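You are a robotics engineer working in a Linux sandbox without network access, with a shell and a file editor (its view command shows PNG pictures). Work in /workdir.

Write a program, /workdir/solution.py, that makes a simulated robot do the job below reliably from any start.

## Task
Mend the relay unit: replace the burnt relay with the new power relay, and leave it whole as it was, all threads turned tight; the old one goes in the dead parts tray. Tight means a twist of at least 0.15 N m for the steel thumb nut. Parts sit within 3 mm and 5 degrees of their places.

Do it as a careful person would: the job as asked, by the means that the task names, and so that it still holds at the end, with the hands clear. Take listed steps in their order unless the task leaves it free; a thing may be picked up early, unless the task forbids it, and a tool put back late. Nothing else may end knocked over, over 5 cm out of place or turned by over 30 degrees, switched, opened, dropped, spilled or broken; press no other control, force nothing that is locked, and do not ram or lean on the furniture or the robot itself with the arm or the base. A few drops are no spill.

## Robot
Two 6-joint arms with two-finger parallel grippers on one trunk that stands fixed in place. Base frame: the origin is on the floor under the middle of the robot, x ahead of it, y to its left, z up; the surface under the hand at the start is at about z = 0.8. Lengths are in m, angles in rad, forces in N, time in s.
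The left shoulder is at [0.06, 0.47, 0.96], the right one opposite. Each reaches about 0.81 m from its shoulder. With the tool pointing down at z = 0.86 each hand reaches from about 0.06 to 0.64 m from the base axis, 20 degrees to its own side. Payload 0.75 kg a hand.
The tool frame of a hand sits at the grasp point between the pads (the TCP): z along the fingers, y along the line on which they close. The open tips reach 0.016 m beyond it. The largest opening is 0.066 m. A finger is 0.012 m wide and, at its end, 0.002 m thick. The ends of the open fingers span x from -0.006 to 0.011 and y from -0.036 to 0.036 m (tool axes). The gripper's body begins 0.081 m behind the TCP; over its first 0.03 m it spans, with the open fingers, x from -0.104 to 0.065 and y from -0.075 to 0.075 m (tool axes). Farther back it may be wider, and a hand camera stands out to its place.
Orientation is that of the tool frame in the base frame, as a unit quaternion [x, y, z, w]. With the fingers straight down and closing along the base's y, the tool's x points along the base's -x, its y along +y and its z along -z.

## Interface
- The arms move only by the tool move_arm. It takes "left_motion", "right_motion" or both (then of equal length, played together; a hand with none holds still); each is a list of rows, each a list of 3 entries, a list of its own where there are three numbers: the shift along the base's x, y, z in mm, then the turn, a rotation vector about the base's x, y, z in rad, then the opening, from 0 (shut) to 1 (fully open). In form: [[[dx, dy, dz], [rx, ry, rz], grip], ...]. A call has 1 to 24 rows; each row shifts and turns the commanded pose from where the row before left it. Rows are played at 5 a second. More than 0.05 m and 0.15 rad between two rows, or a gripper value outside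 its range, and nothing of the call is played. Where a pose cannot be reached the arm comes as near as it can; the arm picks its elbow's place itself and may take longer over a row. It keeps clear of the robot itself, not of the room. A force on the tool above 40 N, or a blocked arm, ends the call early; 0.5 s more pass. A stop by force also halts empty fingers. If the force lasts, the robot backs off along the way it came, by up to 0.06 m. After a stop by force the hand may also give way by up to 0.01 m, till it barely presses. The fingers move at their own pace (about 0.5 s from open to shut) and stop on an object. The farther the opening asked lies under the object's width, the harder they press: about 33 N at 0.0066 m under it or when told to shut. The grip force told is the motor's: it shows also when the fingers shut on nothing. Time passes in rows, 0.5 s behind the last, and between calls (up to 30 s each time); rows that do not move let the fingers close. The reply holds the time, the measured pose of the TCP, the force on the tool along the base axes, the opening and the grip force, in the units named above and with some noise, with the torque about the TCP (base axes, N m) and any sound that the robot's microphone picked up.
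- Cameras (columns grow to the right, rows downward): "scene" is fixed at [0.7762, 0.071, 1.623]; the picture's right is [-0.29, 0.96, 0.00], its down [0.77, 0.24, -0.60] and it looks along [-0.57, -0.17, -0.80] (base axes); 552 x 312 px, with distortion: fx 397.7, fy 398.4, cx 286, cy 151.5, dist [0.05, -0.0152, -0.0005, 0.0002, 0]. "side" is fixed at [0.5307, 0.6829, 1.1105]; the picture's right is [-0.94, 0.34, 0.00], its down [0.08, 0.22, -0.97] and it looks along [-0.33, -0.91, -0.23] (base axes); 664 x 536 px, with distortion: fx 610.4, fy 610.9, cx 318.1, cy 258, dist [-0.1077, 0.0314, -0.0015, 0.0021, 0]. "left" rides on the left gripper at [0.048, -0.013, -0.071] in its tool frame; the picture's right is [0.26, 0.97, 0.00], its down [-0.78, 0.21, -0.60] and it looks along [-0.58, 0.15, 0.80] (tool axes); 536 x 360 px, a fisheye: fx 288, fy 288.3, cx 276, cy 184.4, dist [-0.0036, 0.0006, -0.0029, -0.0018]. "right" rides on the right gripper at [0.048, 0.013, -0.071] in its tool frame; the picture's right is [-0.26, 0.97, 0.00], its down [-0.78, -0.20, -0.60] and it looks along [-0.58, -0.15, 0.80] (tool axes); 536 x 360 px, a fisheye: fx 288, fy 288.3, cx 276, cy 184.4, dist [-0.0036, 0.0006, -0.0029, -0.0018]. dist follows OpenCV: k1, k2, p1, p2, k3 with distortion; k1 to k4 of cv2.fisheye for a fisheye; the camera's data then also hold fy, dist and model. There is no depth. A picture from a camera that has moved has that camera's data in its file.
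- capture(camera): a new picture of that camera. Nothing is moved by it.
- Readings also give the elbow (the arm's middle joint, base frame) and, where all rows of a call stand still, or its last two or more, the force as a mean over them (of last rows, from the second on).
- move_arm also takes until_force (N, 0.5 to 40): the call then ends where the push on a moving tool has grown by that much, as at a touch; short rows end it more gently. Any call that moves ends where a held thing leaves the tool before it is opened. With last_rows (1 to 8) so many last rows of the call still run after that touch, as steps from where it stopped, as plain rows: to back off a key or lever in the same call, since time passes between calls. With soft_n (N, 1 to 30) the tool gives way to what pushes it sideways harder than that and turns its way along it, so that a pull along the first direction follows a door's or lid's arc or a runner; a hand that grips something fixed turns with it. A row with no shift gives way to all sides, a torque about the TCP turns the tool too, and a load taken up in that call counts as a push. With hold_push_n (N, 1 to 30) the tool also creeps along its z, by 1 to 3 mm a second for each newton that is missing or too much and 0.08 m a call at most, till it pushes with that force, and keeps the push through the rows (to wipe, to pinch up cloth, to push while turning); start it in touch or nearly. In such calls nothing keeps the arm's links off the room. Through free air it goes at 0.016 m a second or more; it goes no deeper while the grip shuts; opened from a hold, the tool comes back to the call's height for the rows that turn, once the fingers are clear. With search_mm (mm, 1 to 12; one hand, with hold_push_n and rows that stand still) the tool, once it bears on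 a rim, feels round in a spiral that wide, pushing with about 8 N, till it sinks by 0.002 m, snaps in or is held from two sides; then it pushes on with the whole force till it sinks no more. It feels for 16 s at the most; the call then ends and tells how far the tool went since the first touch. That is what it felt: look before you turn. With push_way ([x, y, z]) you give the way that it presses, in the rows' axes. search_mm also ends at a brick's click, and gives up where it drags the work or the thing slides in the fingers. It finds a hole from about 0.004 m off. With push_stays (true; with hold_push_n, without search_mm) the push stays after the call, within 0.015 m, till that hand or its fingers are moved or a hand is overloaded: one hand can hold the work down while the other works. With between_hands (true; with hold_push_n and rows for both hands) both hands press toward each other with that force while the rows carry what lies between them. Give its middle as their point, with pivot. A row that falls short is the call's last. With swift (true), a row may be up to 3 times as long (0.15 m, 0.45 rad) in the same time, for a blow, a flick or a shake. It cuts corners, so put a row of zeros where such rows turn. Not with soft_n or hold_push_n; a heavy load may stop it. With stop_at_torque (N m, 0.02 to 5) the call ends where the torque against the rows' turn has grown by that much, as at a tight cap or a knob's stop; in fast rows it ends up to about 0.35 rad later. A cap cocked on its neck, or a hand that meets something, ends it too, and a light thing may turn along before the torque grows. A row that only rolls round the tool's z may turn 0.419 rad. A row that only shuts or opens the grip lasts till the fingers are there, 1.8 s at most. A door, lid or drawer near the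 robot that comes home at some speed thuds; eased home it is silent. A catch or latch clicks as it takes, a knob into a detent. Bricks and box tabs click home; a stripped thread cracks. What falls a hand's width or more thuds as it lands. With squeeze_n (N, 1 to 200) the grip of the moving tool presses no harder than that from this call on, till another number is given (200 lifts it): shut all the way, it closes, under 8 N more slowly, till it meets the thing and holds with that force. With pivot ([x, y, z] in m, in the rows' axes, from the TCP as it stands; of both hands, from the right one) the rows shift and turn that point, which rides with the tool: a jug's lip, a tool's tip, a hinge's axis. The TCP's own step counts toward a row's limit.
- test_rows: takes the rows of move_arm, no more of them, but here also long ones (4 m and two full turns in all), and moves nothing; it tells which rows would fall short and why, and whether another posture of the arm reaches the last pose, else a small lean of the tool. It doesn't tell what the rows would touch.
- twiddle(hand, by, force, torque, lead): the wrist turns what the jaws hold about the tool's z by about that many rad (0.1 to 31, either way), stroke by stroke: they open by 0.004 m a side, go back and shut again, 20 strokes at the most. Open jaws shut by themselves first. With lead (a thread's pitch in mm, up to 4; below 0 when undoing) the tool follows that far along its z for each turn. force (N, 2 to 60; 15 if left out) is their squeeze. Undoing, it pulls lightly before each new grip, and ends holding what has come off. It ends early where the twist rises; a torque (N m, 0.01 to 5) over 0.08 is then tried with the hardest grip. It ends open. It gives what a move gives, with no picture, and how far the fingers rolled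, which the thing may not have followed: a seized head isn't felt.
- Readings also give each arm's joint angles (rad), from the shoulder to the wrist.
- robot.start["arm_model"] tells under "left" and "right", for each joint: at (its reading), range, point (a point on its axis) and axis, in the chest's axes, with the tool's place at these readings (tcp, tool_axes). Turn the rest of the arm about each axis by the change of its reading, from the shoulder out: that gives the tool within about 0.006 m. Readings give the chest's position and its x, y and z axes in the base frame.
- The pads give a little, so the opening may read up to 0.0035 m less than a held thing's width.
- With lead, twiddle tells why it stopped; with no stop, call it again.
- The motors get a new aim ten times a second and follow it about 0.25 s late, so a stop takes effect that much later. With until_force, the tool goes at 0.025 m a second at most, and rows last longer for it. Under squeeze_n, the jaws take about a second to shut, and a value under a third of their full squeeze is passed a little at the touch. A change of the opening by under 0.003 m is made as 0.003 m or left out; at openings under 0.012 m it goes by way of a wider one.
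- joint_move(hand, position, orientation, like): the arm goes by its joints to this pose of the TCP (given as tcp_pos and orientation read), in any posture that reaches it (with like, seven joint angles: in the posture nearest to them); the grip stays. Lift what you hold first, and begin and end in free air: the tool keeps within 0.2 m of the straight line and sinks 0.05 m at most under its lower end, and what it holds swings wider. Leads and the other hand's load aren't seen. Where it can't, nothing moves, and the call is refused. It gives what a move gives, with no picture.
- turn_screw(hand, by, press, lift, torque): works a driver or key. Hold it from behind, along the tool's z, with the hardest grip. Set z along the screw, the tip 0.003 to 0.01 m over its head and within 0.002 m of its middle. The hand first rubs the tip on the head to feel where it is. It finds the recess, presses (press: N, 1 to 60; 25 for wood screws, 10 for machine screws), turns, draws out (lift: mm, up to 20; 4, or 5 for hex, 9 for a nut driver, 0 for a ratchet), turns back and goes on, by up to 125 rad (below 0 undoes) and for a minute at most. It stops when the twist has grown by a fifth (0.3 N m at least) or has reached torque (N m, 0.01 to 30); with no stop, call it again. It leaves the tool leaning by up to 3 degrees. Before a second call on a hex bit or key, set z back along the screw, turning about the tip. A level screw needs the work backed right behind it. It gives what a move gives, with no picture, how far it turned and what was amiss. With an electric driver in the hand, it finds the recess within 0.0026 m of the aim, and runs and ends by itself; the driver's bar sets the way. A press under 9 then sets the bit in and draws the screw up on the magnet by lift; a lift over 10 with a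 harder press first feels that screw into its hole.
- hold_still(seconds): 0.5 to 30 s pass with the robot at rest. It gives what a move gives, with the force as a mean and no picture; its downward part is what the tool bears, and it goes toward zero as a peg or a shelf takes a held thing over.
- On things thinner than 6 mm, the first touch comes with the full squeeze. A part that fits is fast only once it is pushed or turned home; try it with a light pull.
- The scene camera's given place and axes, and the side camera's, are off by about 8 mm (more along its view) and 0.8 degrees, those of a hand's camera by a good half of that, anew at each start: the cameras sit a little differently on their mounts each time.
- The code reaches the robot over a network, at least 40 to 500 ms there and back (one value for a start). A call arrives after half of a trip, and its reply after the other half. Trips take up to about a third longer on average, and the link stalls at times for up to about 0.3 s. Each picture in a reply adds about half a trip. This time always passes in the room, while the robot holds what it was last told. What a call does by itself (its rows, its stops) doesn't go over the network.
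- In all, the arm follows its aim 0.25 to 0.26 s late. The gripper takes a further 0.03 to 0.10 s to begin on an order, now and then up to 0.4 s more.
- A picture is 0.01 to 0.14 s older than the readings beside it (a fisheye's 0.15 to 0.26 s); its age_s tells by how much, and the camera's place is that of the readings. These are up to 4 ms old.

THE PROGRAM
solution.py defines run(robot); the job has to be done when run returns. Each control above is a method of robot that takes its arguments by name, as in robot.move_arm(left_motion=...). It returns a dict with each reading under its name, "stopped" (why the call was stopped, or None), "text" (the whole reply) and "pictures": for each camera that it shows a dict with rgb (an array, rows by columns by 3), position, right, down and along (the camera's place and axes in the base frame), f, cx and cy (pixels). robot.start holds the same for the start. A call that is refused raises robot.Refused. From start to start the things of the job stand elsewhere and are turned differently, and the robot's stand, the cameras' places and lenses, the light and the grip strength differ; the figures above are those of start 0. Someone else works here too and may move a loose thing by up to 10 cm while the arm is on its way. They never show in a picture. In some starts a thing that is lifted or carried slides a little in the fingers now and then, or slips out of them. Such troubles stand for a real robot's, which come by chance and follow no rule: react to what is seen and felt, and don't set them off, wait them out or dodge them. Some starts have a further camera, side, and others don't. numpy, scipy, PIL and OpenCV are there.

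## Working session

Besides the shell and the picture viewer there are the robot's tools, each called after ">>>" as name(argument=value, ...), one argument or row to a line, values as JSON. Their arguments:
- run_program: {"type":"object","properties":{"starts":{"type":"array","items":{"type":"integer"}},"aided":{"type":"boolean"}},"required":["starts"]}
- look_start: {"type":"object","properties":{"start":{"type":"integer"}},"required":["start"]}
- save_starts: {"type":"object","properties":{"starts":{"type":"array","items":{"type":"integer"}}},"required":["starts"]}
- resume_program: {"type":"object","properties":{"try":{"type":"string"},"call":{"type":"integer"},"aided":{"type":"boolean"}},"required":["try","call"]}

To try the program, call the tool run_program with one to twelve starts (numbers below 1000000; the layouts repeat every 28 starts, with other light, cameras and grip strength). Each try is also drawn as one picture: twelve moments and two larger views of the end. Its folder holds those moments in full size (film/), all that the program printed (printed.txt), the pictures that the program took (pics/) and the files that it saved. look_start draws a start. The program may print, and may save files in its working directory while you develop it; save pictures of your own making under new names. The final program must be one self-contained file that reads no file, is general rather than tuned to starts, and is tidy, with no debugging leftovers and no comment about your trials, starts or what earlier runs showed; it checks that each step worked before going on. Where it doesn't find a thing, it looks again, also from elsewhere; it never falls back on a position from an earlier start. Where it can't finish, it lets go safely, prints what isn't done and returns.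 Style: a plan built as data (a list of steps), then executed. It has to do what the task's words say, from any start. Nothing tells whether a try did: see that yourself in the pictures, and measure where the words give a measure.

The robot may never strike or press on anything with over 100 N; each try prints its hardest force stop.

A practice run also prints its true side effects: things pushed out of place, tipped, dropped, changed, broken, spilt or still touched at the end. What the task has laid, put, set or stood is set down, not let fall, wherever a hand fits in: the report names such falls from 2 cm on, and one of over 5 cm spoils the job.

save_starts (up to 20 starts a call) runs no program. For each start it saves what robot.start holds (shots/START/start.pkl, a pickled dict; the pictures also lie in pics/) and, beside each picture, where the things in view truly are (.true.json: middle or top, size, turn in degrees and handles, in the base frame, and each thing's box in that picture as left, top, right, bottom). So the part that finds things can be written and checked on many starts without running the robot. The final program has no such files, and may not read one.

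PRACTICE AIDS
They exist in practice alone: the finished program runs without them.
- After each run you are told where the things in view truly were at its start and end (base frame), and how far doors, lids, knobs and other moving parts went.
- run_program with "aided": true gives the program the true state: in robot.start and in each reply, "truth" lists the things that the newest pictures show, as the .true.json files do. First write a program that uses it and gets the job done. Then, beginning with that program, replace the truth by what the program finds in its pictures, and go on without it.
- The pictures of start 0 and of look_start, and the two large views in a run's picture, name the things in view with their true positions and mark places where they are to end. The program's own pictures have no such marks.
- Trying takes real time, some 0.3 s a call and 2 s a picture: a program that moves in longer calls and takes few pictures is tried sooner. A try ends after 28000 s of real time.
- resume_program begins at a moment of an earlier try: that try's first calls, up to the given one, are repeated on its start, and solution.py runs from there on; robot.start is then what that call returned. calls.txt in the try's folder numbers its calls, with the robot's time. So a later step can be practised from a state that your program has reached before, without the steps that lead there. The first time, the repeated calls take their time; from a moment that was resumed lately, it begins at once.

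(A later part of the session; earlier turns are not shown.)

```bash
cd /workdir; cat src/a_geom.py src/b_vision2.py src/c_arm.py
```

```text
"""Mends the relay unit: nuts off, cover off, relays swapped, cover on, nuts tight."""
import cv2
import numpy as np
from scipy.ndimage import map_coordinates
from scipy.optimize import least_squares
from scipy.spatial.transform import Rotation

MM = 0.001
BENCH = 0.8
HANDS = ("right", "left")
UP = np.array([0.0, 0.0, 1.0])
DOWN = np.diag([-1.0, 1.0, -1.0])
inv = np.linalg.inv
norm = np.linalg.norm


class Trouble(Exception):
    """A step did not work."""


# ---------------------------------------------------------------- geometry

def rot(vector):
    return Rotation.from_rotvec(vector).as_matrix()


def rotvec(R):
    return Rotation.from_matrix(R).as_rotvec()


def spin(angle):
    return rot(UP * angle)


def pose(R=np.eye(3), p=(0, 0, 0)):
    T = np.eye(4)
    T[:3, :3], T[:3, 3] = R, p
    return T


def shift(x=0.0, y=0.0, z=0.0):
    return pose(p=(x, y, z))


def apply(T, points):
    return np.asarray(points, float) @ T[:3, :3].T + T[:3, 3]


def unit(v):
    return v / (norm(v, axis=-1, keepdims=True) + 1e-12)


def swing_to(a, b):
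    """The least turn that takes direction a to direction b."""
    axis = np.cross(a, b)
    return unit(axis) * np.arctan2(norm(axis), np.dot(a, b))


def wrap(angle, period=2 * np.pi):
    return (angle + period / 2) % period - period / 2


def heading(T):
    return np.arctan2(T[1, 0], T[0, 0])


def gap(A, B):
    """Shift and turn, in base axes, that lead from pose A to pose B."""
    return np.r_[B[:3, 3] - A[:3, 3], rotvec(B[:3, :3] @ A[:3, :3].T)]


def moved(T, step):
    return pose(rot(step[3:]) @ T[:3, :3], T[:3, 3] + step[:3])


def turned(T, turn):
    return pose(rot(turn) @ T[:3, :3], T[:3, 3])


def levelled(T):
    return pose(spin(heading(T)), T[:3, 3])


def squared(T, *ways):
    """Turns a pose the least so that one of its axes lies along each of these directions."""
    for way in ways:
        along = way @ T[:3, :3]
        nearest = np.abs(along).argmax()
        T = turned(T, swing_to(T[:3, nearest] * np.sign(along[nearest]), way))
    return T



RELAY_MIDDLE = shift(z=0.029)


def relay_skin():
    """Patches of the new relay's surface about its middle: place, normal times area, paint."""
    patches = []
    for low, high, count in (((-14, -12, 14.2), (14, 12, 45), (6, 6, 7)), ((-14, -12, 9), (14, 12, 14.2), (6, 6, 2))):
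        cell = np.subtract(high, low) / count
        for index in np.ndindex(*count):
            for axis in range(3):
                for side, last in ((-1, 0), (1, count[axis] - 1)):
                    normal = np.eye(3)[axis] * side
                    point = low + (np.add(index, 0.5) + normal / 2) * cell
                    if index[axis] == last and abs(point[2] - 14.2) > 0.1:
                        label = point[2] > 44.9 and abs(point[0]) < 10 and abs(point[1]) < 9
                        paint = 1 if label else 2 if point[2] < 14.2 else 0
                        patches.append(np.r_[point * MM, normal * cell.prod() / cell[axis], paint])
    patches = np.array(patches)
    return apply(inv(RELAY_MIDDLE), patches[:, :3]), patches[:, 3:6], patches[:, 6].astype(int)


def orange_patches(picture, near, radius):
    """Place and pixels of the orange patches of a relay's size around a place, nearest first."""
    found = []
    for blob in blobs(picture.orange(), 25):
        place = picture.on_level(blob.mean(0), near[2])[0]
        area = len(blob) * (norm(place - picture.pose[:3, 3]) / picture.focal[0] / MM) ** 2
        if 300 < area < 2000 and norm(place - near) < radius:
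            found.append((place, blob))
    return sorted(found, key=lambda patch: norm(patch[0] - near))


def meeting_point(eyes, rays, near):
    """The point nearest to some rays, drawn faintly toward a guess."""
    across = np.eye(3) - rays[:, :, None] * rays[:, None]
    pull = 0.002 * np.eye(3)
    return np.linalg.solve(across.sum(0) + pull, np.einsum("nij,nj->i", across, eyes) + pull @ near)


def paint_maps(picture, blob):
    """How well each pixel suits the relay's orange case, its label and its black foot."""
    warm, _, light = picture.hues(0.4)
    hull = cv2.fillConvexPoly(np.zeros(warm.shape, np.uint8), cv2.convexHull(blob.astype(np.int32)), 1)
    lead = picture.smooth[..., 0] - picture.smooth[..., 2] * np.exp(picture.grey[0] - picture.grey[2])
    orange = picture.orange() & grown(hull, 2) & (lead > 0.35 * cv2.dilate(lead, np.ones((3, 3))))
    dark = light < np.median(picture.pick(light, blob)) - 0.8
    label = np.where(orange | dark | ~grown(hull, 1), -1, 2)
    foot = np.where(orange, -1, np.where(dark, np.clip(3 * warm + 1.2, 0, 0.8), -0.4))
    maps = np.dstack([orange * 2 - 1, label, foot]) * ~picture.hidden[..., None]
    return cv2.GaussianBlur(maps.astype(np.float32), (0, 0), 1.2)


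def match_relay(views, near):
    """The new relay's pose, however it lies, from (picture, orange blob) pairs."""
    points, normals, paint = relay_skin()
    maps = [paint_maps(picture, blob) for picture, blob in views]
    eyes = np.array([picture.pose[:3, 3] for picture, _ in views])

    def locate(pixels):
        rays = [picture.pose[:3, :3] @ picture.rays(p)[0] for (picture, _), p in zip(views, pixels)]
        return meeting_point(eyes, np.array(rays), near)

    def merit(turns, place):
        total, middles = 0, []
        for (picture, blob), suits, eye in zip(views, maps, eyes):
            lens = (picture.pixels(place + np.eye(3) * MM) - picture.pixels(place)) / MM
            sight = turns.transpose(0, 2, 1) @ (eye - place)
            area = np.maximum(sight @ normals.T - (points * normals).sum(1), 0) / norm(eye - place)
            spread = points @ turns.transpose(0, 2, 1) @ lens / (1 - sight @ points.T / (sight[0] @ sight[0]))[..., None]
            orange = area * (paint == 0) + 1e-6
            middles.append(blob.mean(0) - np.einsum("np,npk->nk", orange, spread) / orange.sum(1)[:, None])
            index = np.clip(np.rint(spread + middles[-1][:, None]).astype(int), 0, picture.size - 1)
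            total = total + (area * suits[index[..., 1], index[..., 0], paint]).sum(1) / 1000
        return total / len(views), np.array(middles)

    place, chance = locate([blob.mean(0) for _, blob in views]), np.random.default_rng(0)
    turns = Rotation.random(6000, random_state=0).as_matrix()
    place = locate(np.median(merit(turns[:200], place)[1], 1))
    turns = turns[np.argsort(-merit(turns, place)[0])[:100]]
    for stride in (0.14, 0.1, 0.07, 0.05, 0.03, 0.02):
        tries = rot(chance.normal(0, stride, (30, 3)) * (np.arange(30) > 0)[:, None]) @ turns[:, None]
        merits, middles = merit(tries.reshape(-1, 3, 3), place)
        turns = tries[np.arange(len(turns)), merits.reshape(-1, 30).argmax(1)]
        best = merits.argmax()
        place = locate(middles[:, best])
    return pose(tries.reshape(-1, 3, 3)[best], place) @ inv(RELAY_MIDDLE), merits[best]


def shade(picture, T, y0, y1):
    """Mean log brightness of a band of the label of the relay at pose T; nan where it is hidden."""
    band = np.mgrid[-9:9:37j, y0:y1:9j, 45:45:1j].reshape(3, -1).T * MM
    pixels = picture.pixels(apply(T, band))
    return np.log(picture.colours(pixels).mean(1) + 5).mean() if picture.inside(pixels).all() else np.nan


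class Bench:
    """A map of where the pictures show bare bench."""

    CELL = 0.005

    def __init__(self):
        self.cells = np.mgrid[0.1:0.7:self.CELL, -0.95:0.95:self.CELL, BENCH:BENCH:1j][..., 0].transpose(1, 2, 0)
        self.votes = np.zeros(self.cells.shape[:2])
        self.taken = np.zeros(self.cells.shape[:2], bool)

    def add(self, picture):
        """The newest picture counts most."""
        warm, green, light = (cv2.medianBlur(hue.astype(np.float32), 5) for hue in picture.hues(1.2))
        blue = (warm < -0.2) & (np.abs(green) < 0.1) & ~picture.hidden
        if blue.mean() < 0.02:
            return
        bare = blue & (light < np.median(light[blue]) + 0.55)
        sight = apply(inv(picture.pose), self.cells)
        pixels = picture.project(sight)
        seen = picture.inside(pixels, 12) & (unit(sight)[..., 2] > 0.55) & (norm(sight, axis=2) < 1.3)
        self.votes = np.where(seen, 0.5 * self.votes + picture.pick(bare, pixels) - 0.45, self.votes)

    def take(self, point, radius):
        self.taken |= norm(self.cells[..., :2] - point[:2], axis=2) < radius

    def claim(self, discs, shoulder, wish):
        """A point near the wish and in easy reach, with free bench in these discs (shift along y, radius)."""
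        bare = cv2.medianBlur((self.votes > 0).astype(np.uint8), 5) & ~self.taken
        room = cv2.distanceTransform(np.pad(bare, 1), cv2.DIST_L2, 5)[1:-1, 1:-1] * self.CELL
        room[np.abs(norm(self.cells[..., :2] - shoulder[:2], axis=2) - 0.385) > 0.125] = 0
        spare = np.min([np.roll(room, -round(y / self.CELL), 1) - radius for y, radius in discs], 0)
        merit = np.minimum(spare, 0.005) - 0.02 * norm(self.cells[..., :2] - wish[:2], axis=2)
        best = np.unravel_index(merit.argmax(), merit.shape)
        if spare[best] < -0.015:
            raise Trouble("no free place shows on the bench")
        for y, radius in discs:
            self.take(self.cells[best] + [0, y, 0], radius)
        return self.cells[best]

# ---------------------------------------------------------------- arms

class Arm:
    """One arm, moved by true poses: joint offsets and friction are made up for."""

    JOINTS = [0, 1, 3, 4, 5, 6]
    HAND, REACH = 0.2, 0.598
    SLACK = np.array([4.0, 0.0, 8.0, 3.6, 3.2, 4.0]) * 1e-3

    def __init__(self, link, hand):
        self.link, self.hand = link, hand
        start = link.reply
        model = start["arm_model"][hand]
        chest = np.array(start["chest position"])
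        self.zero = np.array(model["at"])[self.JOINTS]
        self.points = np.array(model["point"])[self.JOINTS] + chest
        self.axes = unit(np.array(model["axis"])[self.JOINTS])
        self.limits = np.array(model["range"])[self.JOINTS]
        self.home = pose(rot(rotvec(np.array(model["tool_axes"]).T)), model["tcp"] + chest)
        self.shoulder = self.points[1]
        self.offsets, self.bias = np.zeros(6), np.eye(4)
        self.lag = np.zeros(6)
        self.grip = 1.0
        self.axis = -UP
        self.read_mount = inv(self.read_pose()) @ camera_pose(start["pictures"][hand])
        self.mount = self.read_mount.copy()

    def read(self, name):
        return np.array(self.link.reply[self.hand + "_" + name])

    def read_pose(self):
        return pose(Rotation.from_quat(self.read("orientation")).as_matrix(), self.read("tcp_pos"))

    @property
    def width(self):
        return float(self.read("gripper_width"))

    def chain(self, q):
        """Tool pose and Jacobian at these joint angles."""
        T, points, axes = np.eye(4), np.zeros((6, 3)), np.zeros((6, 3))
        for j, R in enumerate(rot(self.axes * (q - self.zero)[:, None])):
            points[j], axes[j] = apply(T, self.points[j]), T[:3, :3] @ self.axes[j]
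            T = T @ pose(R, self.points[j] - R @ self.points[j])
        T = T @ self.home
        return T, np.c_[np.cross(axes, T[:3, 3] - points), axes].T

    def solve(self, T, q):
        """Joint angles near q for a tool pose, and what they fall short by."""
        for _ in range(40):
            now, J = self.chain(q)
            error = gap(now, T)
            if np.abs(error).max() < 1e-5:
                break
            step = np.linalg.solve(J.T @ J + 1e-5 * np.eye(6), J.T @ error)
            q = q + step * min(1.0, 0.4 / np.abs(step).max())
        return q, np.abs(error).max()

    def joints(self, read_pose=None):
        seed = self.read("joint angles")[self.JOINTS]
        return self.solve(self.read_pose() if read_pose is None else read_pose, seed)[0]

    def tool_at(self, q):
        """The tool's true pose at these joint readings."""
        return self.bias @ self.chain(q + self.offsets)[0]

    def readings_at(self, T, q):
        """The joint readings, near q, at which the tool truly has this pose."""
        return self.solve(inv(self.bias) @ T, q + self.offsets)[0] - self.offsets

    @property
    def tool(self):
        return self.tool_at(self.joints())

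    def slack(self, T):
        """Half the dead band of each joint; the shoulder's grows with its load."""
        slack = self.SLACK.copy()
        slack[1] = 0.0013 + 0.0215 * norm((T[:3, 3] - self.shoulder)[:2])
        return slack

    def bearing(self, point):
        """Direction from the shoulder to a point, seen from above."""
        return np.arctan2(point[1] - self.shoulder[1], point[0] - self.shoulder[0])

    def stretch(self, T):
        return norm(apply(inv(self.bias) @ T, [0, 0, -self.HAND]) - self.shoulder)

    def leaned(self, T, pivot=None, axis=None, spare=0.0):
        """This pose, leaned about the pivot just enough to bring it within reach."""
        pivot = shift(*(T[:3, 3] if pivot is None else pivot))
        inward = spin(self.bearing(T[:3, 3]))[:, 1] * -1
        axis = inward if axis is None else axis * np.sign(axis @ inward)
        for angle in np.arange(0, 0.8, 0.005):
            leaned = pivot @ pose(rot(axis * angle)) @ inv(pivot) @ T
            if self.stretch(leaned) < self.REACH - spare:
                return leaned
        raise Trouble(f"the {self.hand} hand does not reach there")

    def roll_at(self, T):
        """The wrist's roll at this pose."""
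        seed = np.array([self.zero[0], 0, 1.2, 0, 1.3, 0])
        turned = self.bearing(T[:3, 3]) - self.bearing(self.home[:3, 3])
        seed[0] += turned * self.axes[0, 2]
        seed[5] = rotvec(self.chain(seed)[0][:3, :3].T @ T[:3, :3])[2]
        return wrap(self.readings_at(T, seed)[5])

    def route(self, goal, step, detour=0.0):
        """Poses and joint readings along the straight line, unwinding the wrist if need be."""
        q, start = self.joints(), self.tool
        way, swing = goal[:3, 3] - start[:3, 3], swing_to(start[:3, 2], goal[:3, 2])
        roll = rotvec((rot(swing) @ start[:3, :3]).T @ goal[:3, :3])[2] + detour
        count = int(max(norm(way) / step, np.hypot(norm(swing), roll) / 0.125)) + 1
        route = []
        for share in np.arange(1, count + 1) / count:
            T = moved(start, np.r_[way, swing] * share) @ pose(spin(roll * share))
            q = self.readings_at(T, q)
            route.append((T, q))
        if abs(q[5]) > np.pi and not detour:
            return self.route(goal, step, wrap(q[5]) - q[5])
        return route

    def follow(self, goal, step):
        """Moves once along the straight line to a true pose; the arm's sag stays in its plane."""
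        route, q = self.route(goal, step), self.joints()
        lag, aims, count = self.lag, [q + self.lag], len(route)
        for T, joints in route:
            last, q = q, joints
            lag = np.clip(lag + 10 * (q - last), -self.slack(T), self.slack(T))
            aims.append(q + lag)
        sag = swing_to(self.chain(aims[0])[0][:3, 2], self.axis)
        poses = [turned(self.chain(aim)[0], rot(self.axes[0] * (aim[0] - aims[0][0])) @ sag) for aim in aims]
        steps = [gap(a, b) for a, b in zip(poses, poses[1:])]
        steps[-1:] = [steps[-1] * 0.65, steps[-1] * 0.35] if count > 1 else steps[-1:]
        self.play(steps + [np.zeros(6)])
        self.note_lag(lag, q - self.joints(), self.slack(goal))

    def slide(self, way, step=0.012):
        """Shifts the tool without a turn of its aim, which is the steadier kind of move."""
        q = self.joints()
        T, J = self.chain(q + self.offsets)
        slack, to_joints = self.slack(T), inv(J)[:, :3]
        count = int(norm(way) / step) + 1
        aims = np.outer(np.arange(1, count + 1) / count, way)
        wanted = aims.copy()
        for _ in range(200):
            lags = self.lag + aims @ to_joints.T
            aims += 0.3 * (wanted - (lags - np.clip(lags, -slack, slack)) @ J[:3].T)
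        steps = np.diff(np.vstack([np.zeros(3), aims, aims[-1]]), axis=0)
        self.play(np.c_[steps, 0 * steps])
        lag = np.clip(lags[-1], -slack, slack)
        self.note_lag(lag, q + lags[-1] - lag - self.joints(), slack)

    def note_lag(self, lag, short, slack):
        """Keeps where each joint rests in its dead band; one that was dragged is at the edge."""
        dragged = np.abs(lag) > 0.99 * slack
        self.lag = np.clip(lag + np.where(dragged, 0.2, 1.0) * short, -slack, slack)

    def go(self, goal, within=0.004, step=0.03):
        """Moves to a true pose and corrects until the tool is that near to it."""
        for _ in range(3):
            self.follow(goal, step)
            if norm(gap(self.tool, goal)[3:]) < (0.012 if within < 0.004 else 0.06):
                break
        self.settle(goal[:3, 3], within)
        if norm(gap(self.tool, goal) * [1, 1, 1, 0.05, 0.05, 0.05]) > within + 0.008:
            raise Trouble(f"the {self.hand} hand did not get to its place")

    def settle(self, point, within):
        for _ in range(10):
            way = point - self.tool[:3, 3]
            if norm(way * [1, 1, 0.5]) < within or norm(self.read("force")) > 25:
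                break
            self.slide(way)

    def creep(self, way, stride, force):
        """Shifts the tool stride by stride, up or down; tells whether it got there unhindered."""
        start, along = self.tool[:3, 3], unit(way)
        for _ in range(int(2 * norm(way) / stride) + 3):
            before = self.tool[:3, 3]
            rest = (start + way - before) @ along
            if rest < 0.0007:
                return True
            asked = min(rest, stride)
            self.slide(along * asked + 0.7 * (start + way - before - along * rest), 0.005)
            push = -self.read("force")[2] * np.sign(along[2]) - force
            if push > 8 or push > 0 and (self.tool[:3, 3] - before) @ along < 0.5 * asked:
                break
        return False

    def set_grip(self, width):
        self.grip = float(np.clip(width / 0.066, 0, 1))
        self.play(np.zeros((2, 6)))

    def shoot(self, masked=True):
        """A picture of the hand's camera, with its true place and the fingers masked."""
        shot = Picture(self.link.robot.capture(camera=self.hand)["pictures"][self.hand])
        shot.joints = self.joints(shot.pose @ inv(self.read_mount))
        shot.width = self.width
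        return self.place(shot) if masked else shot

    def place(self, shot):
        shot.pose = self.tool_at(shot.joints) @ self.mount
        shot.hidden = finger_mask(shot, self.mount, shot.width, 3)
        shot.balance(shot.smooth[~grown(~shot.hidden, 12)])
        return shot

    def rolls(self, angle, rise=0.0, pace=0.4):
        """Steps that roll the wrist alone, by this angle about the tool's z."""
        count = int(abs(angle) / pace) + 1
        return [np.r_[UP * rise, self.axis * angle] / count] * count

    def wind(self, angle):
        self.play(self.rolls(angle - self.joints()[5]))

    def find_axis(self, end):
        """Rolls half a turn, up to this wrist angle, to learn the axis of the commanded pose."""
        self.wind(end - np.sign(end) * np.pi)
        before = self.read_pose()[:3, 2]
        self.play(self.rolls(np.sign(end) * np.pi))
        self.axis = unit(self.axis + (self.read_pose()[:3, 2] - before) / 2)

    def play(self, steps, **options):
        rows = []
        for step in steps:
            turn = 0.41 if norm(np.cross(step[3:], self.axis)) < 1e-6 else 0.145
            parts = int(max(norm(step[:3]) / 0.048, norm(step[3:]) / turn)) + 1
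            rows += [[(step[:3] / parts / MM).tolist(), (step[3:] / parts).tolist(), self.grip]] * parts
            self.axis = rot(step[3:]) @ self.axis
        for first in range(0, len(rows), 24):
            motion = {self.hand + "_motion": rows[first:first + 24]}
            reply = self.link.call("move_arm", **motion, **options)
            if reply["stopped"]:
                self.axis = self.read_pose()[:3, 2]
                break
        return reply


class Link:
    """The line to the robot; it keeps the newest readings."""

    def __init__(self, robot):
        self.robot, self.reply = robot, robot.start

    def call(self, control, **arguments):
        self.reply = getattr(self.robot, control)(**arguments)
        return self.reply

    def overview(self, camera):
        """A picture of a fixed camera, balanced on the robot's grey plinth."""
        picture = Picture(self.robot.capture(camera=camera)["pictures"][camera])
        plinth = picture.pixels(np.mgrid[0.02:0.18:9j, -0.35:0.35:30j, 0.83:0.83:1j].reshape(3, -1).T)
        picture.balance(picture.colours(plinth[picture.inside(plinth)]))
        return picture
```

```bash
cd /workdir; cat src/d_cal.py src/e_hand.py; cat dev/wrap.py dev/dbg.py
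```

```text
def calibrate(arm, mount, sightings, anchor):
    """Fits the joint offsets and the camera's turn to sightings of the standing unit.

    A sighting is (joint readings, the unit's pose in the camera's frame).
    Returns the unit's pose and how far off each sighting is, in standard errors.
    """
    tips, top = shift(0.004, 0, 0.008), shift(z=0.07)
    spread = [0.01, 0.006, 0.006, 0.05, 0.03, 0.05] + [0.0003] * 3 + [0.005] * 3 + [0.03, 0.03, 0.03]

    def unpack(x):
        return (x[:6], tips @ moved(np.eye(4), x[6:12]) @ inv(tips) @ mount,
                anchor @ pose(spin(x[14]), [x[12], x[13], 0]))

    def misses(x):
        offsets, new_mount, place = unpack(x)
        rows = [gap(place @ top, arm.chain(q + offsets)[0] @ new_mount @ seen @ top)
                / ([0.0007] * 3 + [0.004] * 3) for q, seen in sightings]
        return np.r_[np.ravel(rows), x / spread]

    x = np.r_[arm.offsets, np.zeros(9)]
    result = least_squares(misses, x, loss="soft_l1", x_scale=0.01, max_nfev=25)
    arm.offsets, arm.mount, place = unpack(result.x)
    return place, np.abs(result.fun[:-15]).reshape(-1, 6).max(1)


def learn_arm(arm, shots, shape, anchor):
    """Calibrates an arm on its pictures of the closed unit; returns the unit's pose."""
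    mount, score = find_mount(shots, arm.read_mount)
    if score < 0.6:
        raise Trouble(f"the {arm.hand} camera does not show the fingers clearly")
    arm.mount, arm.bias, place = mount, np.eye(4), anchor
    for rough in (True, False):
        sightings = []
        for shot in map(arm.place, shots):
            guesses = [inv(shot.pose) @ place]
            for _ in range(2 if rough else 1):
                guesses.append(align_cover(shot, guesses[-1]))
            fit = best_fit(shape, [(shot, np.eye(4))], guesses, [0.02] * 3 + [0.2] * 3, (10, 6, 4, 2.5, 2))
            if fit.score > 0.65:
                sightings.append((shot.joints, fit.pose))
        if len(sightings) < (2 if rough else 4):
            raise Trouble(f"the {arm.hand} camera does not show the unit where it was")
        place, errors = calibrate(arm, mount, sightings, anchor)
    while errors.max() > 4:
        if len(sightings) == 4:
            raise Trouble(f"the {arm.hand} camera's views of the unit disagree")
        del sightings[errors.argmax()]
        place, errors = calibrate(arm, mount, sightings, anchor)
    return place


# ---------------------------------------------------------------- hands

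PAD = shift(0.004, 0, 0.016)
HALF_TURN = np.radians(np.arange(-90, 90, 4))
STANDING = [0.006, 0.006, 0.003, 0.007, 0.007, 0.05]
CLOSING_IN = (12, 8, 5, 3, 2, 2)


class Thing:
    """Something that is looked for and handled.

    It is found again by its outline at `level`, tried at `turns`. The fingers find it `width`
    wide and carry it at the height `carry`; `slop` tells how far it may shift in them.
    """

    def __init__(self, name, shape, level=0.0, turns=HALF_TURN, width=0.0, carry=0.0, slop=None):
        self.name, self.shape, self.level, self.turns = name, shape, level, turns
        self.width, self.carry, self.slop = width, carry, slop
        self.pose, self.fitted = None, True

    def refit(self, shot, guesses):
        """Takes the best pose that the picture bears out; tells whether there is one."""
        guesses = [levelled(guess) for guess in guesses]
        fit = best_fit(self.shape, [(shot, shot.pose)], guesses, STANDING, CLOSING_IN)
        if fit.score > 0.66 and fit.count > 35:
            self.pose = fit.pose
        return self.pose is fit.pose

    def search(self, shot, span):
        return self.refit(shot, spot_flat(shot, self.shape, self.level, self.pose, span, self.turns))


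class Hand(Arm):
    """An arm and its load; `hold` is the load's pose in the tool frame."""

    def __init__(self, link, hand):
        super().__init__(link, hand)
        self.load, self.hold = None, None

    def play(self, steps, **options):
        reply = super().play(steps, **options)
        surprise = reply["stopped"] and not options
        if surprise:
            self.link.call("hold_still", seconds=1.0)
        if self.load and self.width < 0.6 * self.load.width:
            lost, self.load = self.load, None
            lost.pose = levelled(self.tool @ self.hold)
            raise Trouble(f"the {lost.name} slipped out of the {self.hand} hand")
        if surprise:
            raise Trouble(f"the {self.hand} arm was stopped: {reply['stopped']}")
        return reply

    @property
    def carried(self):
        return self.tool @ self.hold

    def look(self):
        """A steady picture; the load is measured in it, then masked."""
        self.link.call("hold_still", seconds=0.5)
        shot = self.shoot()
        if self.load and self.load.slop:
            guesses = [shift(*self.tool[2, :3] * -sunk * MM) @ self.hold for sunk in (0, 2.5, 5, 7.5, 10, 12.5)]
            fit = best_fit(self.load.shape, [(shot, self.mount)], guesses, self.load.slop)
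            if fit.score > 0.7:
                self.hold = fit.pose
        if self.load:
            shot.hide(apply(self.carried, self.load.shape.points), 5)
        return shot

    def view(self, point, back, height, roll=0.0):
        """A pose for looking at a point: so far back from it, at this height."""
        R = spin(self.bearing(point) + roll)
        return self.leaned(pose(R @ DOWN, np.r_[point[:2], height] - R[:, 0] * back), spare=0.008)

    def within_roll(self, T):
        """This pose, rolled just enough to keep the wrist off its stops."""
        roll = self.roll_at(T)
        return T @ pose(spin(np.clip(roll, -2.95, 2.95) - roll))

    def travel(self, goal, within=0.004, floor=None):
        """Goes to a pose; a longer way leads up, across above the floor, and down."""
        floor = floor or (self.load.carry if self.load else 0.942)
        here = self.tool
        way = gap(here, goal)
        if norm(way[:2]) > 0.015 or norm(way[3:]) > 0.3:
            for T in (here, goal):
                if T[2, 3] < floor - 0.005:
                    self.go(self.leaned(shift(z=floor - T[2, 3]) @ T), 0.008)
        self.go(goal, within)

    def rest(self):
        point = self.shoulder + [0.27, 0.08 * np.sign(self.shoulder[1]), 0.1]
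        if norm(self.tool[:3, 3] - point) > 0.03:
            self.travel(self.view(point, 0, point[2]), 0.02)

    def pinch(self, thing):
        """Shuts the fingers and checks by their width that the thing is between them."""
        opening = self.width
        self.set_grip(0)
        if not -0.003 < self.width - thing.width < 0.006:
            self.set_grip(opening)
            raise Trouble(f"the {self.hand} fingers missed the {thing.name}")

    def grasp(self, thing):
        self.pinch(thing)
        self.load, self.hold = thing, inv(self.tool) @ thing.pose

    def close_in(self, grip, run=0.025, short=0.003):
        """Goes the last part of the way to a grip along the fingers, feeling for obstacles."""
        self.travel(grip @ shift(z=-run), 0.0008)
        if not self.creep(grip[:3, 3] - self.tool[:3, 3], 0.007, 5):
            self.slide(-0.001 * grip[:3, 2])
            if norm(grip[:3, 3] - self.tool[:3, 3]) > short + 0.001:
                self.slide(-run * grip[:3, 2])
                raise Trouble(f"something is in the way of the {self.hand} fingers")

    def release(self, back=0.03):
        """Lets go, and backs off along the fingers."""
        self.load.pose, self.load = self.carried, None
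        self.set_grip(self.width + 0.016)
        self.slide(-back * self.tool[:3, 2])

    def put_down(self, place, floor=None):
        """Lowers the load until it bears on its place, and lets go."""
        self.travel(self.leaned(shift(z=0.022) @ place @ inv(self.hold)), 0.003, floor)
        self.look()
        height = self.carried[2, 3] - place[2, 3]
        if self.creep(-UP * (height - 0.008), 0.006, 5) and self.creep(-UP * 0.02, 0.002, 4.5):
            raise Trouble(f"the {self.load.name} found nothing to stand on")
        if self.carried[2, 3] - place[2, 3] > 0.016:
            raise Trouble(f"something is in the way of the {self.load.name}")
        self.release()

# ---- development wrapper
import traceback,time as _time
class Proxy:
    def __init__(s,robot,n=0): s.r=robot; s.start=robot.start; s.Refused=robot.Refused; s.n=n; s.truth={}; s.t=robot.start.get('time',0)
    def __getattr__(s,name):
        def f(**k):
            try: r=getattr(s.r,name)(**k)
            except s.Refused as e: P('   REFUSED',name,e); s.n+=1; raise
            s.n+=1; s.t=r.get('time',s.t)
            if name=='capture':
                s.seen=[t for t in r.get('truth',[]) if 'centre' in t]
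            else:
                x=extra(r)
                if x or r['stopped']: P('   !! #%d t%.0f'%(s.n,s.t),[y[:170] for y in x if not y.startswith('truth')])
            return r
        return f
G={'k':0,'job':None}
def tru(name,near=None):
    T=[t for t in getattr(G['job'].link.robot,'seen',[]) if name in t['name']]
    if near is not None: T=sorted(T,key=lambda t:norm(np.array(t['centre'][:2])-near[:2]))[:1]
    return ' '.join('T[%s y%s t%s]'%(' '.join('%.0f'%(c*1000) for c in t['centre']),t['yaw'],t['tilt']) for t in T)
NAMES={'relay unit':'relay unit','dead parts tray':'tray','cover':'unit cover','thumb nut':'nut','new relay':'power relay','burnt relay':'burnt'}
def mm(v): return '['+' '.join('%.1f'%x for x in np.ravel(v)*1000)+']'
def patch(cls,name,after=None,before=None):
    old=getattr(cls,name)
    def new(self,*a,**k):
        c=before(self,*a,**k) if before else None
        r=old(self,*a,**k)
        if after: after(self,r,c,*a,**k)
        return r
    setattr(cls,name,new)
def now(): r=G['job'].link.robot; return '#%d t%.0f'%(r.n,r.t)
def _shot(s,r,c,*a,**k):
    G['k']+=1; r.k=G['k']; G['shot']=r
def _keep(r):
    d=dict(r.__dict__); d.pop('smooth'); d['hidden']=np.packbits(d['hidden']); keep('p%03d'%r.k,d=d)
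patch(Arm,'shoot',_shot)
def _look(s,r,c):
    r.mount=s.mount; r.hold=s.hold if s.load else None; _keep(r)
    if s.load: P('   look p%03d'%r.k,s.load.name,'dhold',mm(gap(c,s.hold)),'hold',mm(s.hold[:3,3]),'fit %.2f/%d'%G.get('fit',(0,0)),tru(NAMES[s.load.name],s.tool[:3,3]))
patch(Hand,'look',_look,lambda s:s.hold)
_bf=best_fit
def best_fit(*a,**k):
    f=_bf(*a,**k); G['fit']=(f.score,f.count); G['last']=f; return f
def _refit(s,r,c,shot,guesses):
    P('   see p%03d'%shot.k,s.name,'OK' if r else 'FAIL','%.2f/%d'%G['fit'],'d',mm(gap(c,G['last'].pose)),'at',mm(s.pose[:3,3]),'%.1f'%np.degrees(heading(s.pose)),tru(NAMES[s.name],s.pose[:3,3]))
    shot.fit=G['last'].pose; shot.guess=c; shot.shape=(s.shape.points,s.shape.ways,s.shape.solids); _keep(shot)
patch(Thing,'refit',_refit,lambda s,*a:s.pose)
def _creep(s,r,c,way,stride,force): P('   creep',s.hand[0],mm(way),r,'went',mm(s.tool[:3,3]-c),'F',s.read('force'),now())
patch(Arm,'creep',_creep,lambda s,*a:s.tool[:3,3])
def _go(s,r,c,goal,within=0.004,step=0):
    e=gap(s.tool,goal)
    if norm(e[:3])>within*1.6+0.0004 or norm(e[3:])>(0.02 if within<0.004 else 0.07): P('   go off',s.hand[0],within,mm(e),now())
patch(Arm,'go',_go)
patch(Arm,'find_axis',lambda s,r,c,end:P('   axis changed by',mm(s.axis-c),'sag',mm(s.axis-s.read_pose()[:3,2]),'tool z',mm(s.tool[:3,2])),lambda s,e:s.axis.copy())
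patch(Hand,'grasp',lambda s,r,c,t:P('  grasp',s.hand,t.name,'w',s.width,'f',s.read('grip_force'),'hold',mm(s.hold[:3,3]),'moved',mm(s.tool[:3,3]-c),now()),lambda s,t:s.tool[:3,3])
patch(Hand,'release',lambda s,r,c,*a:P('  release',s.hand,c.name,mm(c.pose[:3,3]),'z',mm(c.pose[:3,2]),now()),lambda s,*a:s.load)
patch(Job,'stroke',lambda s,r,c,nut,rise,angle,*a,**k:P('   stroke %.1f %.2f'%(rise*1000,angle),r,'turned %.2f'%(nut.hand.joints()[5]-c),'err',mm(nut.hand.tool[:3,3]-s.aim_at_nut(nut,rise)),now()),lambda s,nut,*a,**k:nut.hand.joints()[5])
patch(Job,'stands_proud',lambda s,r,c,h,t,p:P('  proud',t.name,'%.1f'%(r*1000),'%.2f/%d'%G['fit'],tru(NAMES[t.name],p()[:3,3])))
patch(Job,'find_relay',lambda s,r,c:P('  relay p%03d'%G['k'],mm(apply(s.relay.pose,[0,0,0.0225])),'axis',s.relay.pose[:3,2],'head %.0f'%np.degrees(heading(s.relay.pose)),'merit %.2f'%G['merit'],tru('power relay',s.relay.pose[:3,3]),now()))
patch(Job,'side_grip',lambda s,r,c,o:P('  side grip z',r[:3,2],'y',r[:3,1],'room %.0f'%(1000*s.clearance(r,o)),'roll %.1f'%s.right.roll_at(r)))
patch(Job,'survey',lambda s,r,c,h,a:P('  cal',h.hand,np.degrees(h.offsets),mm(r[:3,3]),'%.1f'%np.degrees(heading(r)),tru('relay unit'),now()))
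patch(Job,'map_bench',lambda s,r,c:P('  spare',mm(s.spare),[(n.hand.hand,mm(n.spot[:2,3])) for n in s.nuts]))
patch(Job,'find_burnt',lambda s,r,c:P('  socket',s.socket,tru('burnt')))
patch(Job,'line_up',lambda s,r,c,h,p:P('  lined',mm(gap(h.carried,p())),now()))
patch(Job,'seat',lambda s,r,c,h,p,*a:P('  seated',mm(gap(p,h.carried)),now()))
_mr=match_relay
def match_relay(*a):
    r=_mr(*a); G['merit']=r[1]; return r
def print(*a):
    import builtins; builtins.print(*a); P('PRINT',now(),*a)
def dump(job,name):
    r,job.link.robot,rep,job.link.reply=job.link.robot,None,job.link.reply,None
    def st(o): return {k:v for k,v in o.__dict__.items() if k not in('link',)}
    things=[job.unit,job.tray,job.cover,*job.nuts,job.relay,job.burnt]
    d=dict(n=r.n,k=G['k'],hands=[{**st(h),'load':things.index(h.load) if h.load else None} for h in job.hands],
           things=[{k:(v.hand if k=='hand' else v) for k,v in st(t).items() if k in('pose','fitted','stud','hand','spot')} for t in things],
           bench=st(job.bench),rest={k:v for k,v in st(job).items() if isinstance(v,(np.ndarray,int,float,type(None)))},start={k:r.start[k] for k in r.start if k!='pictures'},cams={c:{k:v for k,v in p.items() if k!='rgb'} for c,p in r.start['pictures'].items()})
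    job.link.robot,job.link.reply=r,rep; keep(name,**d)
def load(robot,path):
    d=pickle.load(open(path,'rb')); p=Proxy(robot,d['n']); G['k']=d['k']; reply=robot.start; p.start={**d['start'],'pictures':d['cams']}
    job=Job(p); job.link.reply=reply; things=[job.unit,job.tray,job.cover,*job.nuts,job.relay,job.burnt]
    for h,s in zip(job.hands,d['hands']): h.__dict__.update({**s,'load':None if s['load'] is None else things[s['load']]})
    for t,s in zip(things,d['things']):
        t.__dict__.update(s)
        if 'hand' in s: t.hand=job.hands[HANDS.index(s['hand'])]
    job.bench.__dict__.update(d['bench']); job.__dict__.update(d['rest']); job.mark(job.cover,job.cover.fitted); return job
RESUME=None; STOP=99
def run(robot):
    first=RESUME[1] if RESUME else 0
    job=G['job']=load(robot,'/workdir/runs/%s/c%02d.pkl'%RESUME) if RESUME else Job(Proxy(robot))
    try:
        for index,entry in enumerate(PLAN[:STOP]):
            if index<first: continue
            dump(job,'c%02d'%index); P('STEP',index,entry[0],now())
            if not attempt(job,*entry):
                job.let_go(); print('Not done:',entry[0]); return
        dump(job,'c%02d'%min(STOP,len(PLAN))); print('Done',now())
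    except Exception: P(traceback.format_exc()); raise

# ---- development helpers
import pickle,os
np.set_printoptions(precision=2, suppress=True, linewidth=200)
_f=open('log.txt','a')
def P(*a): _f.write(" ".join(map(str,a))+"\n"); _f.flush()
def draw(pic,shape,T,sc=2,gam=0.7,im=None,col=(0,255,255)):
    if im is None: im=cv2.resize((255*(pic.rgb/255.)**gam).astype(np.uint8),None,fx=sc,fy=sc,interpolation=cv2.INTER_CUBIC)
    if shape is not None:
        for u in outline(pic,shape,T)[1]: cv2.circle(im,tuple(np.round(((u+0.5)*sc-0.5)*16).astype(int).tolist()),14,col,-1,cv2.LINE_AA,4)
    return im
def save(name,im): cv2.imwrite(name+'.png',np.ascontiguousarray(im[...,::-1]))
def things(r,name): return [t for t in r['truth'] if t['name']==name and 'centre' in t]
def show(A,tag=''):
    r=A.link.reply; h=A.hand
    P(tag,'t',r['time'],'p',A.tool[:3,3]*1000,'F',r[h+'_force'],'T',r[h+'_wrist_torque'],'w',r[h+'_gripper_width'],r[h+'_grip_force'],'roll',r[h+'_joint angles'][6],r['stopped'],extra(r))
def extra(r):
    return [l for l in r['text'].split('\n') if not l.startswith(('time:','left_','right_','chest ','left joints','right joints'))]
def keep(name,**k): pickle.dump(k,open(name+'.pkl','wb'))
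def armstate(A): return {k:v for k,v in A.__dict__.items() if k!='link'}
def restore(L,d):
    A=Arm.__new__(Arm); A.__dict__.update(d); A.link=L; return A
```

```bash
cd /workdir; sed -n 1,330p src/f_job.py
```

```text
# ---------------------------------------------------------------- the job

SURVEY = [(0.06, 0.19, 0, 0), (0.05, 0.16, 1.2, 0), (0.05, 0.17, -1.2, 0),
          (0.09, 0.2, 0.3, 0.3), (0.02, 0.18, -0.5, -0.25), (0.03, 0.16, 0, 0)]
FEEL_ROUND = np.array([(0, 0), (0.9, 0), (-0.9, 0), (0, 0.9), (0, -0.9),
                       (1.3, 1.3), (-1.3, -1.3), (1.3, -1.3), (-1.3, 1.3)]) * MM
ALONG = spin(np.pi) @ DOWN
LEAD = MM / (2 * np.pi)
WOUND = 2.75
TIGHT = 0.165


def gripper_hull(opening):
    """Points on the underside of the gripper's body and the outside of its fingers (tool frame)."""
    body = np.mgrid[-104:65:13j, -75:75:11j, -81:-81:1j].reshape(3, -1).T
    camera = np.mgrid[30:68:3j, -8:34:3j, -58:-58:1j].reshape(3, -1).T
    fingers = [(x * (1 - z / 30), side * (opening / MM / 2 + 11 - 0.52 * z), z)
               for x in (-9, 0, 9) for side in (-1, 1) for z in (-25, -38, -52, -66)]
    return np.vstack([body, camera, fingers]) * MM


class Job:
    """The steps of the job. Each may be called again after a mishap and goes on from there."""

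    def __init__(self, robot):
        self.link = Link(robot)
        self.right, self.left = self.hands = [Hand(self.link, hand) for hand in HANDS]
        self.bench = Bench()
        self.unit = Thing("relay unit", cover_shape(STUDS), 0.085)
        self.tray = Thing("dead parts tray", tray_shape(), 0.024)
        self.cover = Thing("cover", cover_shape([]), 0.085, width=0.0125, carry=0.99,
                           slop=[0.002, 0.001, 0.002, 0.02, 0.06, 0.02])
        self.nuts = [Thing("thumb nut", nut_shape(), 0.015, [0], 0.022, 0.946,
                           [0.003, 0.001, 0.002, 0.01, 0.04, 0.001]) for _ in STUDS]
        self.relay = Thing("new relay", relay_shape(), width=0.0227, carry=0.97,
                           slop=[0.003, 0.001, 0.003, 0.02, 0.06, 0.02])
        self.burnt = Thing("burnt relay", relay_shape(label=False), width=0.0227, carry=0.97)
        self.relay.fitted = False
        self.socket, self.spare = None, None
        self.chance = np.random.default_rng(0)

    # ---- seeing

    def mark(self, thing, fitted):
        """Notes that a part has left or joined the unit, which changes the unit's looks."""
        thing.fitted = fitted
        if self.cover.fitted:
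            self.unit.shape = cover_shape([stud for stud, nut in zip(STUDS, self.nuts) if nut.fitted])
            self.unit.level = 0.085
        else:
            odd = "burnt" if self.burnt.fitted else "good" if self.relay.fitted else "empty"
            self.unit.shape = open_shape([odd if i == self.socket else "good" for i in range(3)])
            self.unit.level = 0.029

    def use(self, hand):
        """Gets the other hand out of the way."""
        (self.left if hand is self.right else self.right).rest()
        return hand

    def search(self, hand, thing, span=0.13):
        for roll, height in ((0, 1.03), (1.2, 1.0), (-1.2, 1.0), (0, 1.1)):
            hand.travel(hand.view(thing.pose[:3, 3], 0.1, height, roll), 0.02)
            if thing.search(hand.look(), span):
                return
        raise Trouble(f"the {thing.name} is not to be seen")

    def approach(self, hand, thing, goal, rises=(0.065, 0.03)):
        """Brings the hand over goal(), which hangs on the thing's pose, by sight. Returns the last picture."""
        for _ in range(4):
            for rise in rises:
                aim = goal()
                hand.travel(hand.leaned(shift(z=rise) @ aim), 0.003)
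                shot = hand.look()
                if not thing.refit(shot, [thing.pose]):
                    self.search(hand, thing)
                    break
                if norm(gap(aim, goal())[:2]) > 0.012:
                    break
            else:
                return shot
        raise Trouble(f"the {thing.name} does not stay in sight")

    def pick(self, hand, thing, grip):
        """Takes a standing thing; the grip is the tool's pose in the thing's frame."""
        hand.set_grip(thing.width + 0.02)
        self.approach(hand, thing, lambda: thing.pose @ grip)
        hand.close_in(thing.pose @ grip)
        hand.grasp(thing)
        hand.creep(UP * 0.02, 0.007, 14)
        hand.look()

    def line_up(self, hand, place):
        """Brings the load to place() by sight of both the load and the unit."""
        hand.go(place() @ inv(hand.hold), 0.0007)
        for _ in range(4):
            if not self.unit.refit(hand.look(), [self.unit.pose]):
                raise Trouble("the unit is not where it was")
            way = gap(hand.carried, place())[:3]
            if norm(way[:2]) < 0.0005:
                break
            hand.settle(hand.tool[:3, 3] + way, 0.0004)

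    def seat(self, hand, place, clear, leeway, force):
        """Lowers the load from a clear height into its place; where it catches, feels round for it."""
        for offset in FEEL_ROUND:
            hand.settle(hand.tool[:3, 3] + apply(place, [*offset, clear]) - hand.carried[:3, 3], 0.0004)
            hand.creep(-UP * (clear + 0.004), 0.0025, force)
            height = hand.carried[2, 3] - place[2, 3]
            if height < leeway:
                return
            hand.creep(UP * max(clear - height, 0.002), 0.004, 12)
            hand.look()
        raise Trouble(f"the {hand.load.name} does not go into its place")

    def stands_proud(self, hand, thing, place):
        """How far a part is seen above place(), its seat on the unit."""
        top = thing.shape.points[:, 2].max()
        shot = self.approach(hand, self.unit, lambda: hand.view(place()[:3, 3], 0.005, place()[2, 3] + top), (0.045,))
        guesses = [place() @ shift(z=z * MM) for z in (0, 3, 6, 9)]
        fit = best_fit(thing.shape, [(shot, shot.pose)], guesses, [0.0004, 0.0004, 0.004, 0.005, 0.005, 0.01], (4, 3, 2, 2))
        if fit.score < 0.5:
            raise Trouble(f"the {thing.name} does not show in its place")
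        return fit.pose[2, 3] - place()[2, 3]

    # ---- getting to know the bench

    def overviews(self):
        """Pictures of the whole bench: from the fixed cameras, then from the hands held high."""
        for hand in self.hands:
            hand.rest()
        for camera in ("scene", "side"):
            if camera in self.link.robot.start["pictures"]:
                yield self.link.overview(camera)
        for hand in self.hands:
            for side in (0.2, 0.45):
                hand.travel(pose(DOWN, [0.28, side * np.sign(hand.shoulder[1]), 1.1]), 0.02)
                yield hand.look()
            hand.rest()

    def spot_unit(self):
        for picture in self.overviews():
            fit = spot_cover(picture, self.unit.shape)
            if fit and fit.score > 0.65:
                return pose(spin(heading(fit.pose)), [*fit.pose[:2, 3], BENCH])
        raise Trouble("the relay unit is not to be seen")

    def survey(self, hand, anchor):
        """Looks at the unit from several sides and calibrates the hand on it."""
        hand.grip, shots, top = 0.6, [], apply(anchor, [0, 0, 0.085])
        for back, height, roll, lean in SURVEY:
            R = spin(hand.bearing(top) + roll)
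            view = pose(R @ rot([0, lean, 0]) @ DOWN, anchor[:3, 3] + R @ [-back, 0, height])
            view = hand.leaned(view, top, spare=0.008)
            view[2, 3] = max(view[2, 3], 0.958)
            hand.go(hand.leaned(view, spare=0.008), 0.03, 0.04)
            self.link.call("hold_still", seconds=0.5)
            shots.append(hand.shoot(masked=False))
        return learn_arm(hand, shots, self.unit.shape, anchor)

    def calibrate(self):
        """Both hands learn their true places from the unit, which the fixed camera watches meanwhile."""
        before = self.spot_unit()
        by_right = self.survey(self.use(self.right), before)
        by_left = self.survey(self.use(self.left), by_right)
        if norm(gap(before, self.spot_unit()) * [1, 1, 0, 0, 0, 0.1]) > 0.007:
            raise Trouble("the unit has been moved")
        self.left.bias, self.unit.pose = by_right @ inv(by_left), by_right

    def map_bench(self):
        """Finds the tray and free places for the parts, and gives each nut to the nearer hand."""
        self.bench, centre = Bench(), self.unit.pose[:3, 3]
        for hand in self.hands:
            hand.grip = 1.0
            for side in (0.7, 0.5, 0.27):
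                hand.travel(pose(DOWN, [0.3, side * np.sign(hand.shoulder[1]), 1.07]), 0.02)
                self.bench.add(hand.look())
            hand.rest()
        self.tray.pose = shift(0.03, 0.22) @ self.unit.pose
        self.search(self.left, self.tray, 0.22)
        self.find_relay()
        for point, radius in ((centre, 0.17), (self.tray.pose[:3, 3], 0.11), (self.relay.pose[:3, 3], 0.09)):
            self.bench.take(point, radius)
        discs = [(0.14, 0.06), (0.045, 0.085), (-0.045, 0.085)]
        self.spare = self.bench.claim(discs, self.right.shoulder, np.array([centre[0], -0.58]))
        for nut, stud in zip(self.nuts, STUDS):
            nut.stud = np.array(stud) * MM
            point = apply(self.unit.pose, [*nut.stud, 0])
            nut.hand = min(self.hands, key=lambda hand: norm(point - hand.shoulder))
            spot = self.bench.claim([(0, 0.045)], nut.hand.shoulder, point)
            nut.spot = pose(spin(nut.hand.bearing(spot)), spot)

    # ---- the new relay

    def relay_leads(self):
        """Places where the new relay may be: where it was, then orange patches anywhere."""
        near = np.r_[self.unit.pose[:2, 3] + [0.05, -0.2], BENCH + 0.02]
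        if self.relay.pose is not None:
            near[:2] = apply(self.relay.pose, RELAY_MIDDLE[:3, 3])[:2]
            yield near
        for picture in self.overviews():
            self.hide_unit(picture)
            for place, _ in orange_patches(picture, near, 0.6)[:3]:
                if self.right.stretch(pose(DOWN, place)) < 0.72:
                    yield place

    def hide_unit(self, picture):
        if not self.cover.fitted:
            picture.hide(apply(self.unit.pose, np.mgrid[-0.08:0.08:5j, -0.05:0:2j, 0.03:0.08:2j].reshape(3, -1).T), 4)

    def find_relay(self):
        """Finds the new relay's pose, however it lies, from three sides."""
        hand = self.right
        for near in self.relay_leads():
            self.use(hand).grip, views = 1.0, []
            for roll, height in ((0, 0.97), (1.3, 0.945), (-1.3, 0.945)):
                hand.travel(hand.view(near, 0.04, height, roll), 0.02)
                shot = hand.look()
                self.hide_unit(shot)
                patches = orange_patches(shot, near, 0.025 if views else 0.15)
                if not patches:
                    break
                near = patches[0][0]
                views.append((shot, patches[0][1]))
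            else:
                T, merit = match_relay(views, near)
                if merit > 0.7:
                    self.relay.pose = self.read_label([shot for shot, _ in views], T) if T[2, 2] > 0.95 else T
                    return
        raise Trouble("the new relay is not to be seen")

    def read_label(self, shots, T):
        """The upright relay's pose, turned so that the label's bold line is on its +y side."""
        guesses = [levelled(T) @ pose(spin(turn)) for turn in (0, np.pi / 2)]
        views = [(shot, shot.pose) for shot in shots]
        T = best_fit(self.relay.shape, views, guesses, [0.004] * 3 + [0.02, 0.02, 0.1]).pose
        bold = np.nansum([shade(shot, T, -6.5, -2.5) - shade(shot, T, 2.5, 6.5) for shot in shots])
        return T if bold > 0 else T @ pose(spin(np.pi))

    def clearance(self, T, opening):
        """The least room between the gripper at this pose and the unit or what lies on the bench."""
        points = apply(inv(self.unit.pose) @ T, gripper_hull(opening))
        rooms = [(np.abs(points - middle) - half).max(1)
                 for middle, half in (([0, 0, 0], [0.09, 0.06, 0.085]), ([0, 0.01, 0], [0.083, 0.016, 0.105]))]
        return min(np.min(rooms), points[:, 2].min() - 0.02)

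    def side_grip(self, opening):
        """The best grip across the lying relay: near to upright, in reach and clear of the unit."""
        hand, M = self.right, self.relay.pose @ RELAY_MIDDLE
        across, choices = min(M[:3, :2].T, key=lambda axis: abs(axis[2])), []
        for y in (across, -across):
            level = unit(y * [1, 1, 0])
            for slant in np.arange(-0.3, 0.31, 0.15):
                for pitch in np.arange(-0.6, 0.61, 0.2):
                    side = slant - np.arcsin(y[2])
                    R = np.c_[np.cross(UP, level), level, -UP] @ rot([side, 0, 0]) @ rot([0, pitch, 0])
                    T = pose(R, M[:3, 3] - MM * UP) @ inv(PAD)
                    room = min(self.clearance(T @ shift(z=z), opening) for z in (0, -0.025))
                    cost = (300 * max(0.012 - room, 0) + 100 * max(hand.stretch(T) - 0.585, 0) + 2 * abs(slant)
                            + 0.6 * abs(side) + 0.5 * abs(pitch) + 0.3 * abs(R[:, 2] @ M[:3, 2])
                            + 5 * max(abs(R[:, 2] @ M[:3, 2]) - 0.6, 0) + self.chance.uniform(0, 0.1))
                    choices.append((cost, T))
        choices = sorted(choices, key=lambda choice: choice[0])[:20]
        return min(choices, key=lambda choice: choice[0] + 0.05 * hand.roll_at(choice[1]) ** 2)[1]

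    def take_lying_relay(self, grip, short, *square):
        """Closes on the relay's sides, which the pads set square and centre."""
        hand = self.right
        hand.grip = 0.64
        hand.close_in(hand.within_roll(grip), 0.04, short)
        hand.grasp(self.relay)
        middle = hand.hold @ RELAY_MIDDLE
        middle[1, 3] = 0
        hand.hold = squared(middle, *[way @ hand.tool[:3, :3] for way in square], np.eye(3)[1]) @ inv(RELAY_MIDDLE)
        hand.creep(UP * 0.03, 0.01, 14)

    def lay_relay_out(self):
        """Lays the relay flat on free bench, its pins to the right."""
        hand = self.right
        if not hand.load:
            self.take_lying_relay(self.side_grip(0.042), 0.008)
        closing, axis = hand.tool[:3, 1], hand.carried[:3, 2]
        upper = np.cross(closing, axis) * np.sign(-np.cross(closing, axis) @ hand.tool[:3, 2])
        frame = np.c_[np.cross(axis, upper), axis, upper]
        thickness = 0.028 if hand.width < 0.025 else 0.024
        place = pose(frame.T @ hand.carried[:3, :3], self.spare + [0, -0.01, thickness / 2])
        hand.put_down(place @ inv(RELAY_MIDDLE))

    def tip_relay_up(self):
        """Takes the flat relay at a slant, turns it a quarter and stands it on its pins."""
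        hand, M = self.right, self.relay.pose @ RELAY_MIDDLE
        pins = unit(M[:3, 2] * [-1, -1, 0])
        R = np.c_[pins, np.cross(pins, UP), -UP] @ rot([0, 0.61, 0])
        self.take_lying_relay(pose(R, M[:3, 3] + pins * 0.004 - UP * 0.003) @ inv(PAD), 0.004, UP)
        lying = hand.carried
        standing = turned(lying, swing_to(lying[:3, 2], UP))
        hand.put_down(pose(standing[:3, :3], self.spare + [0, 0.14, 0]), floor=0.885)

    def stand_relay(self):
        """Brings the new relay onto its pins, so that it can be taken from above."""
        hand = self.use(self.right)
        for _ in range(5):
            if not hand.load:
                self.find_relay()
            M = self.relay.pose @ RELAY_MIDDLE
            if not hand.load and M[2, 2] > 0.95:
                return
            if not hand.load and M[1, 2] > 0.93 and norm(M[:2, 3] - self.spare[:2]) < 0.04:
                self.tip_relay_up()
            else:
                self.lay_relay_out()
        raise Trouble("the new relay does not stay upright")

    # ---- the nuts

    def stud(self, nut, height):
        """The pose of a nut whose foot is this high on its stud."""
        point = apply(self.unit.pose, [*nut.stud, height])
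        return pose(spin(nut.hand.bearing(point)), point)

    def nut_grip(self, nut):
        """The tool's pose in the nut's frame: leaned as far as the way to the stud asks for."""
        top = self.stud(nut, 0.106)
        return inv(top) @ nut.hand.leaned(top @ pose(DOWN, UP * 0.02), apply(top, UP * 0.0095))

    def aim_at_nut(self, nut, rise):
        """Where the tool has to be, as it points now, for a nut that is this far undone."""
        return self.stud(nut, 0.0945 + rise)[:3, 3] - nut.hand.tool[:3, 2] * 0.0105
```

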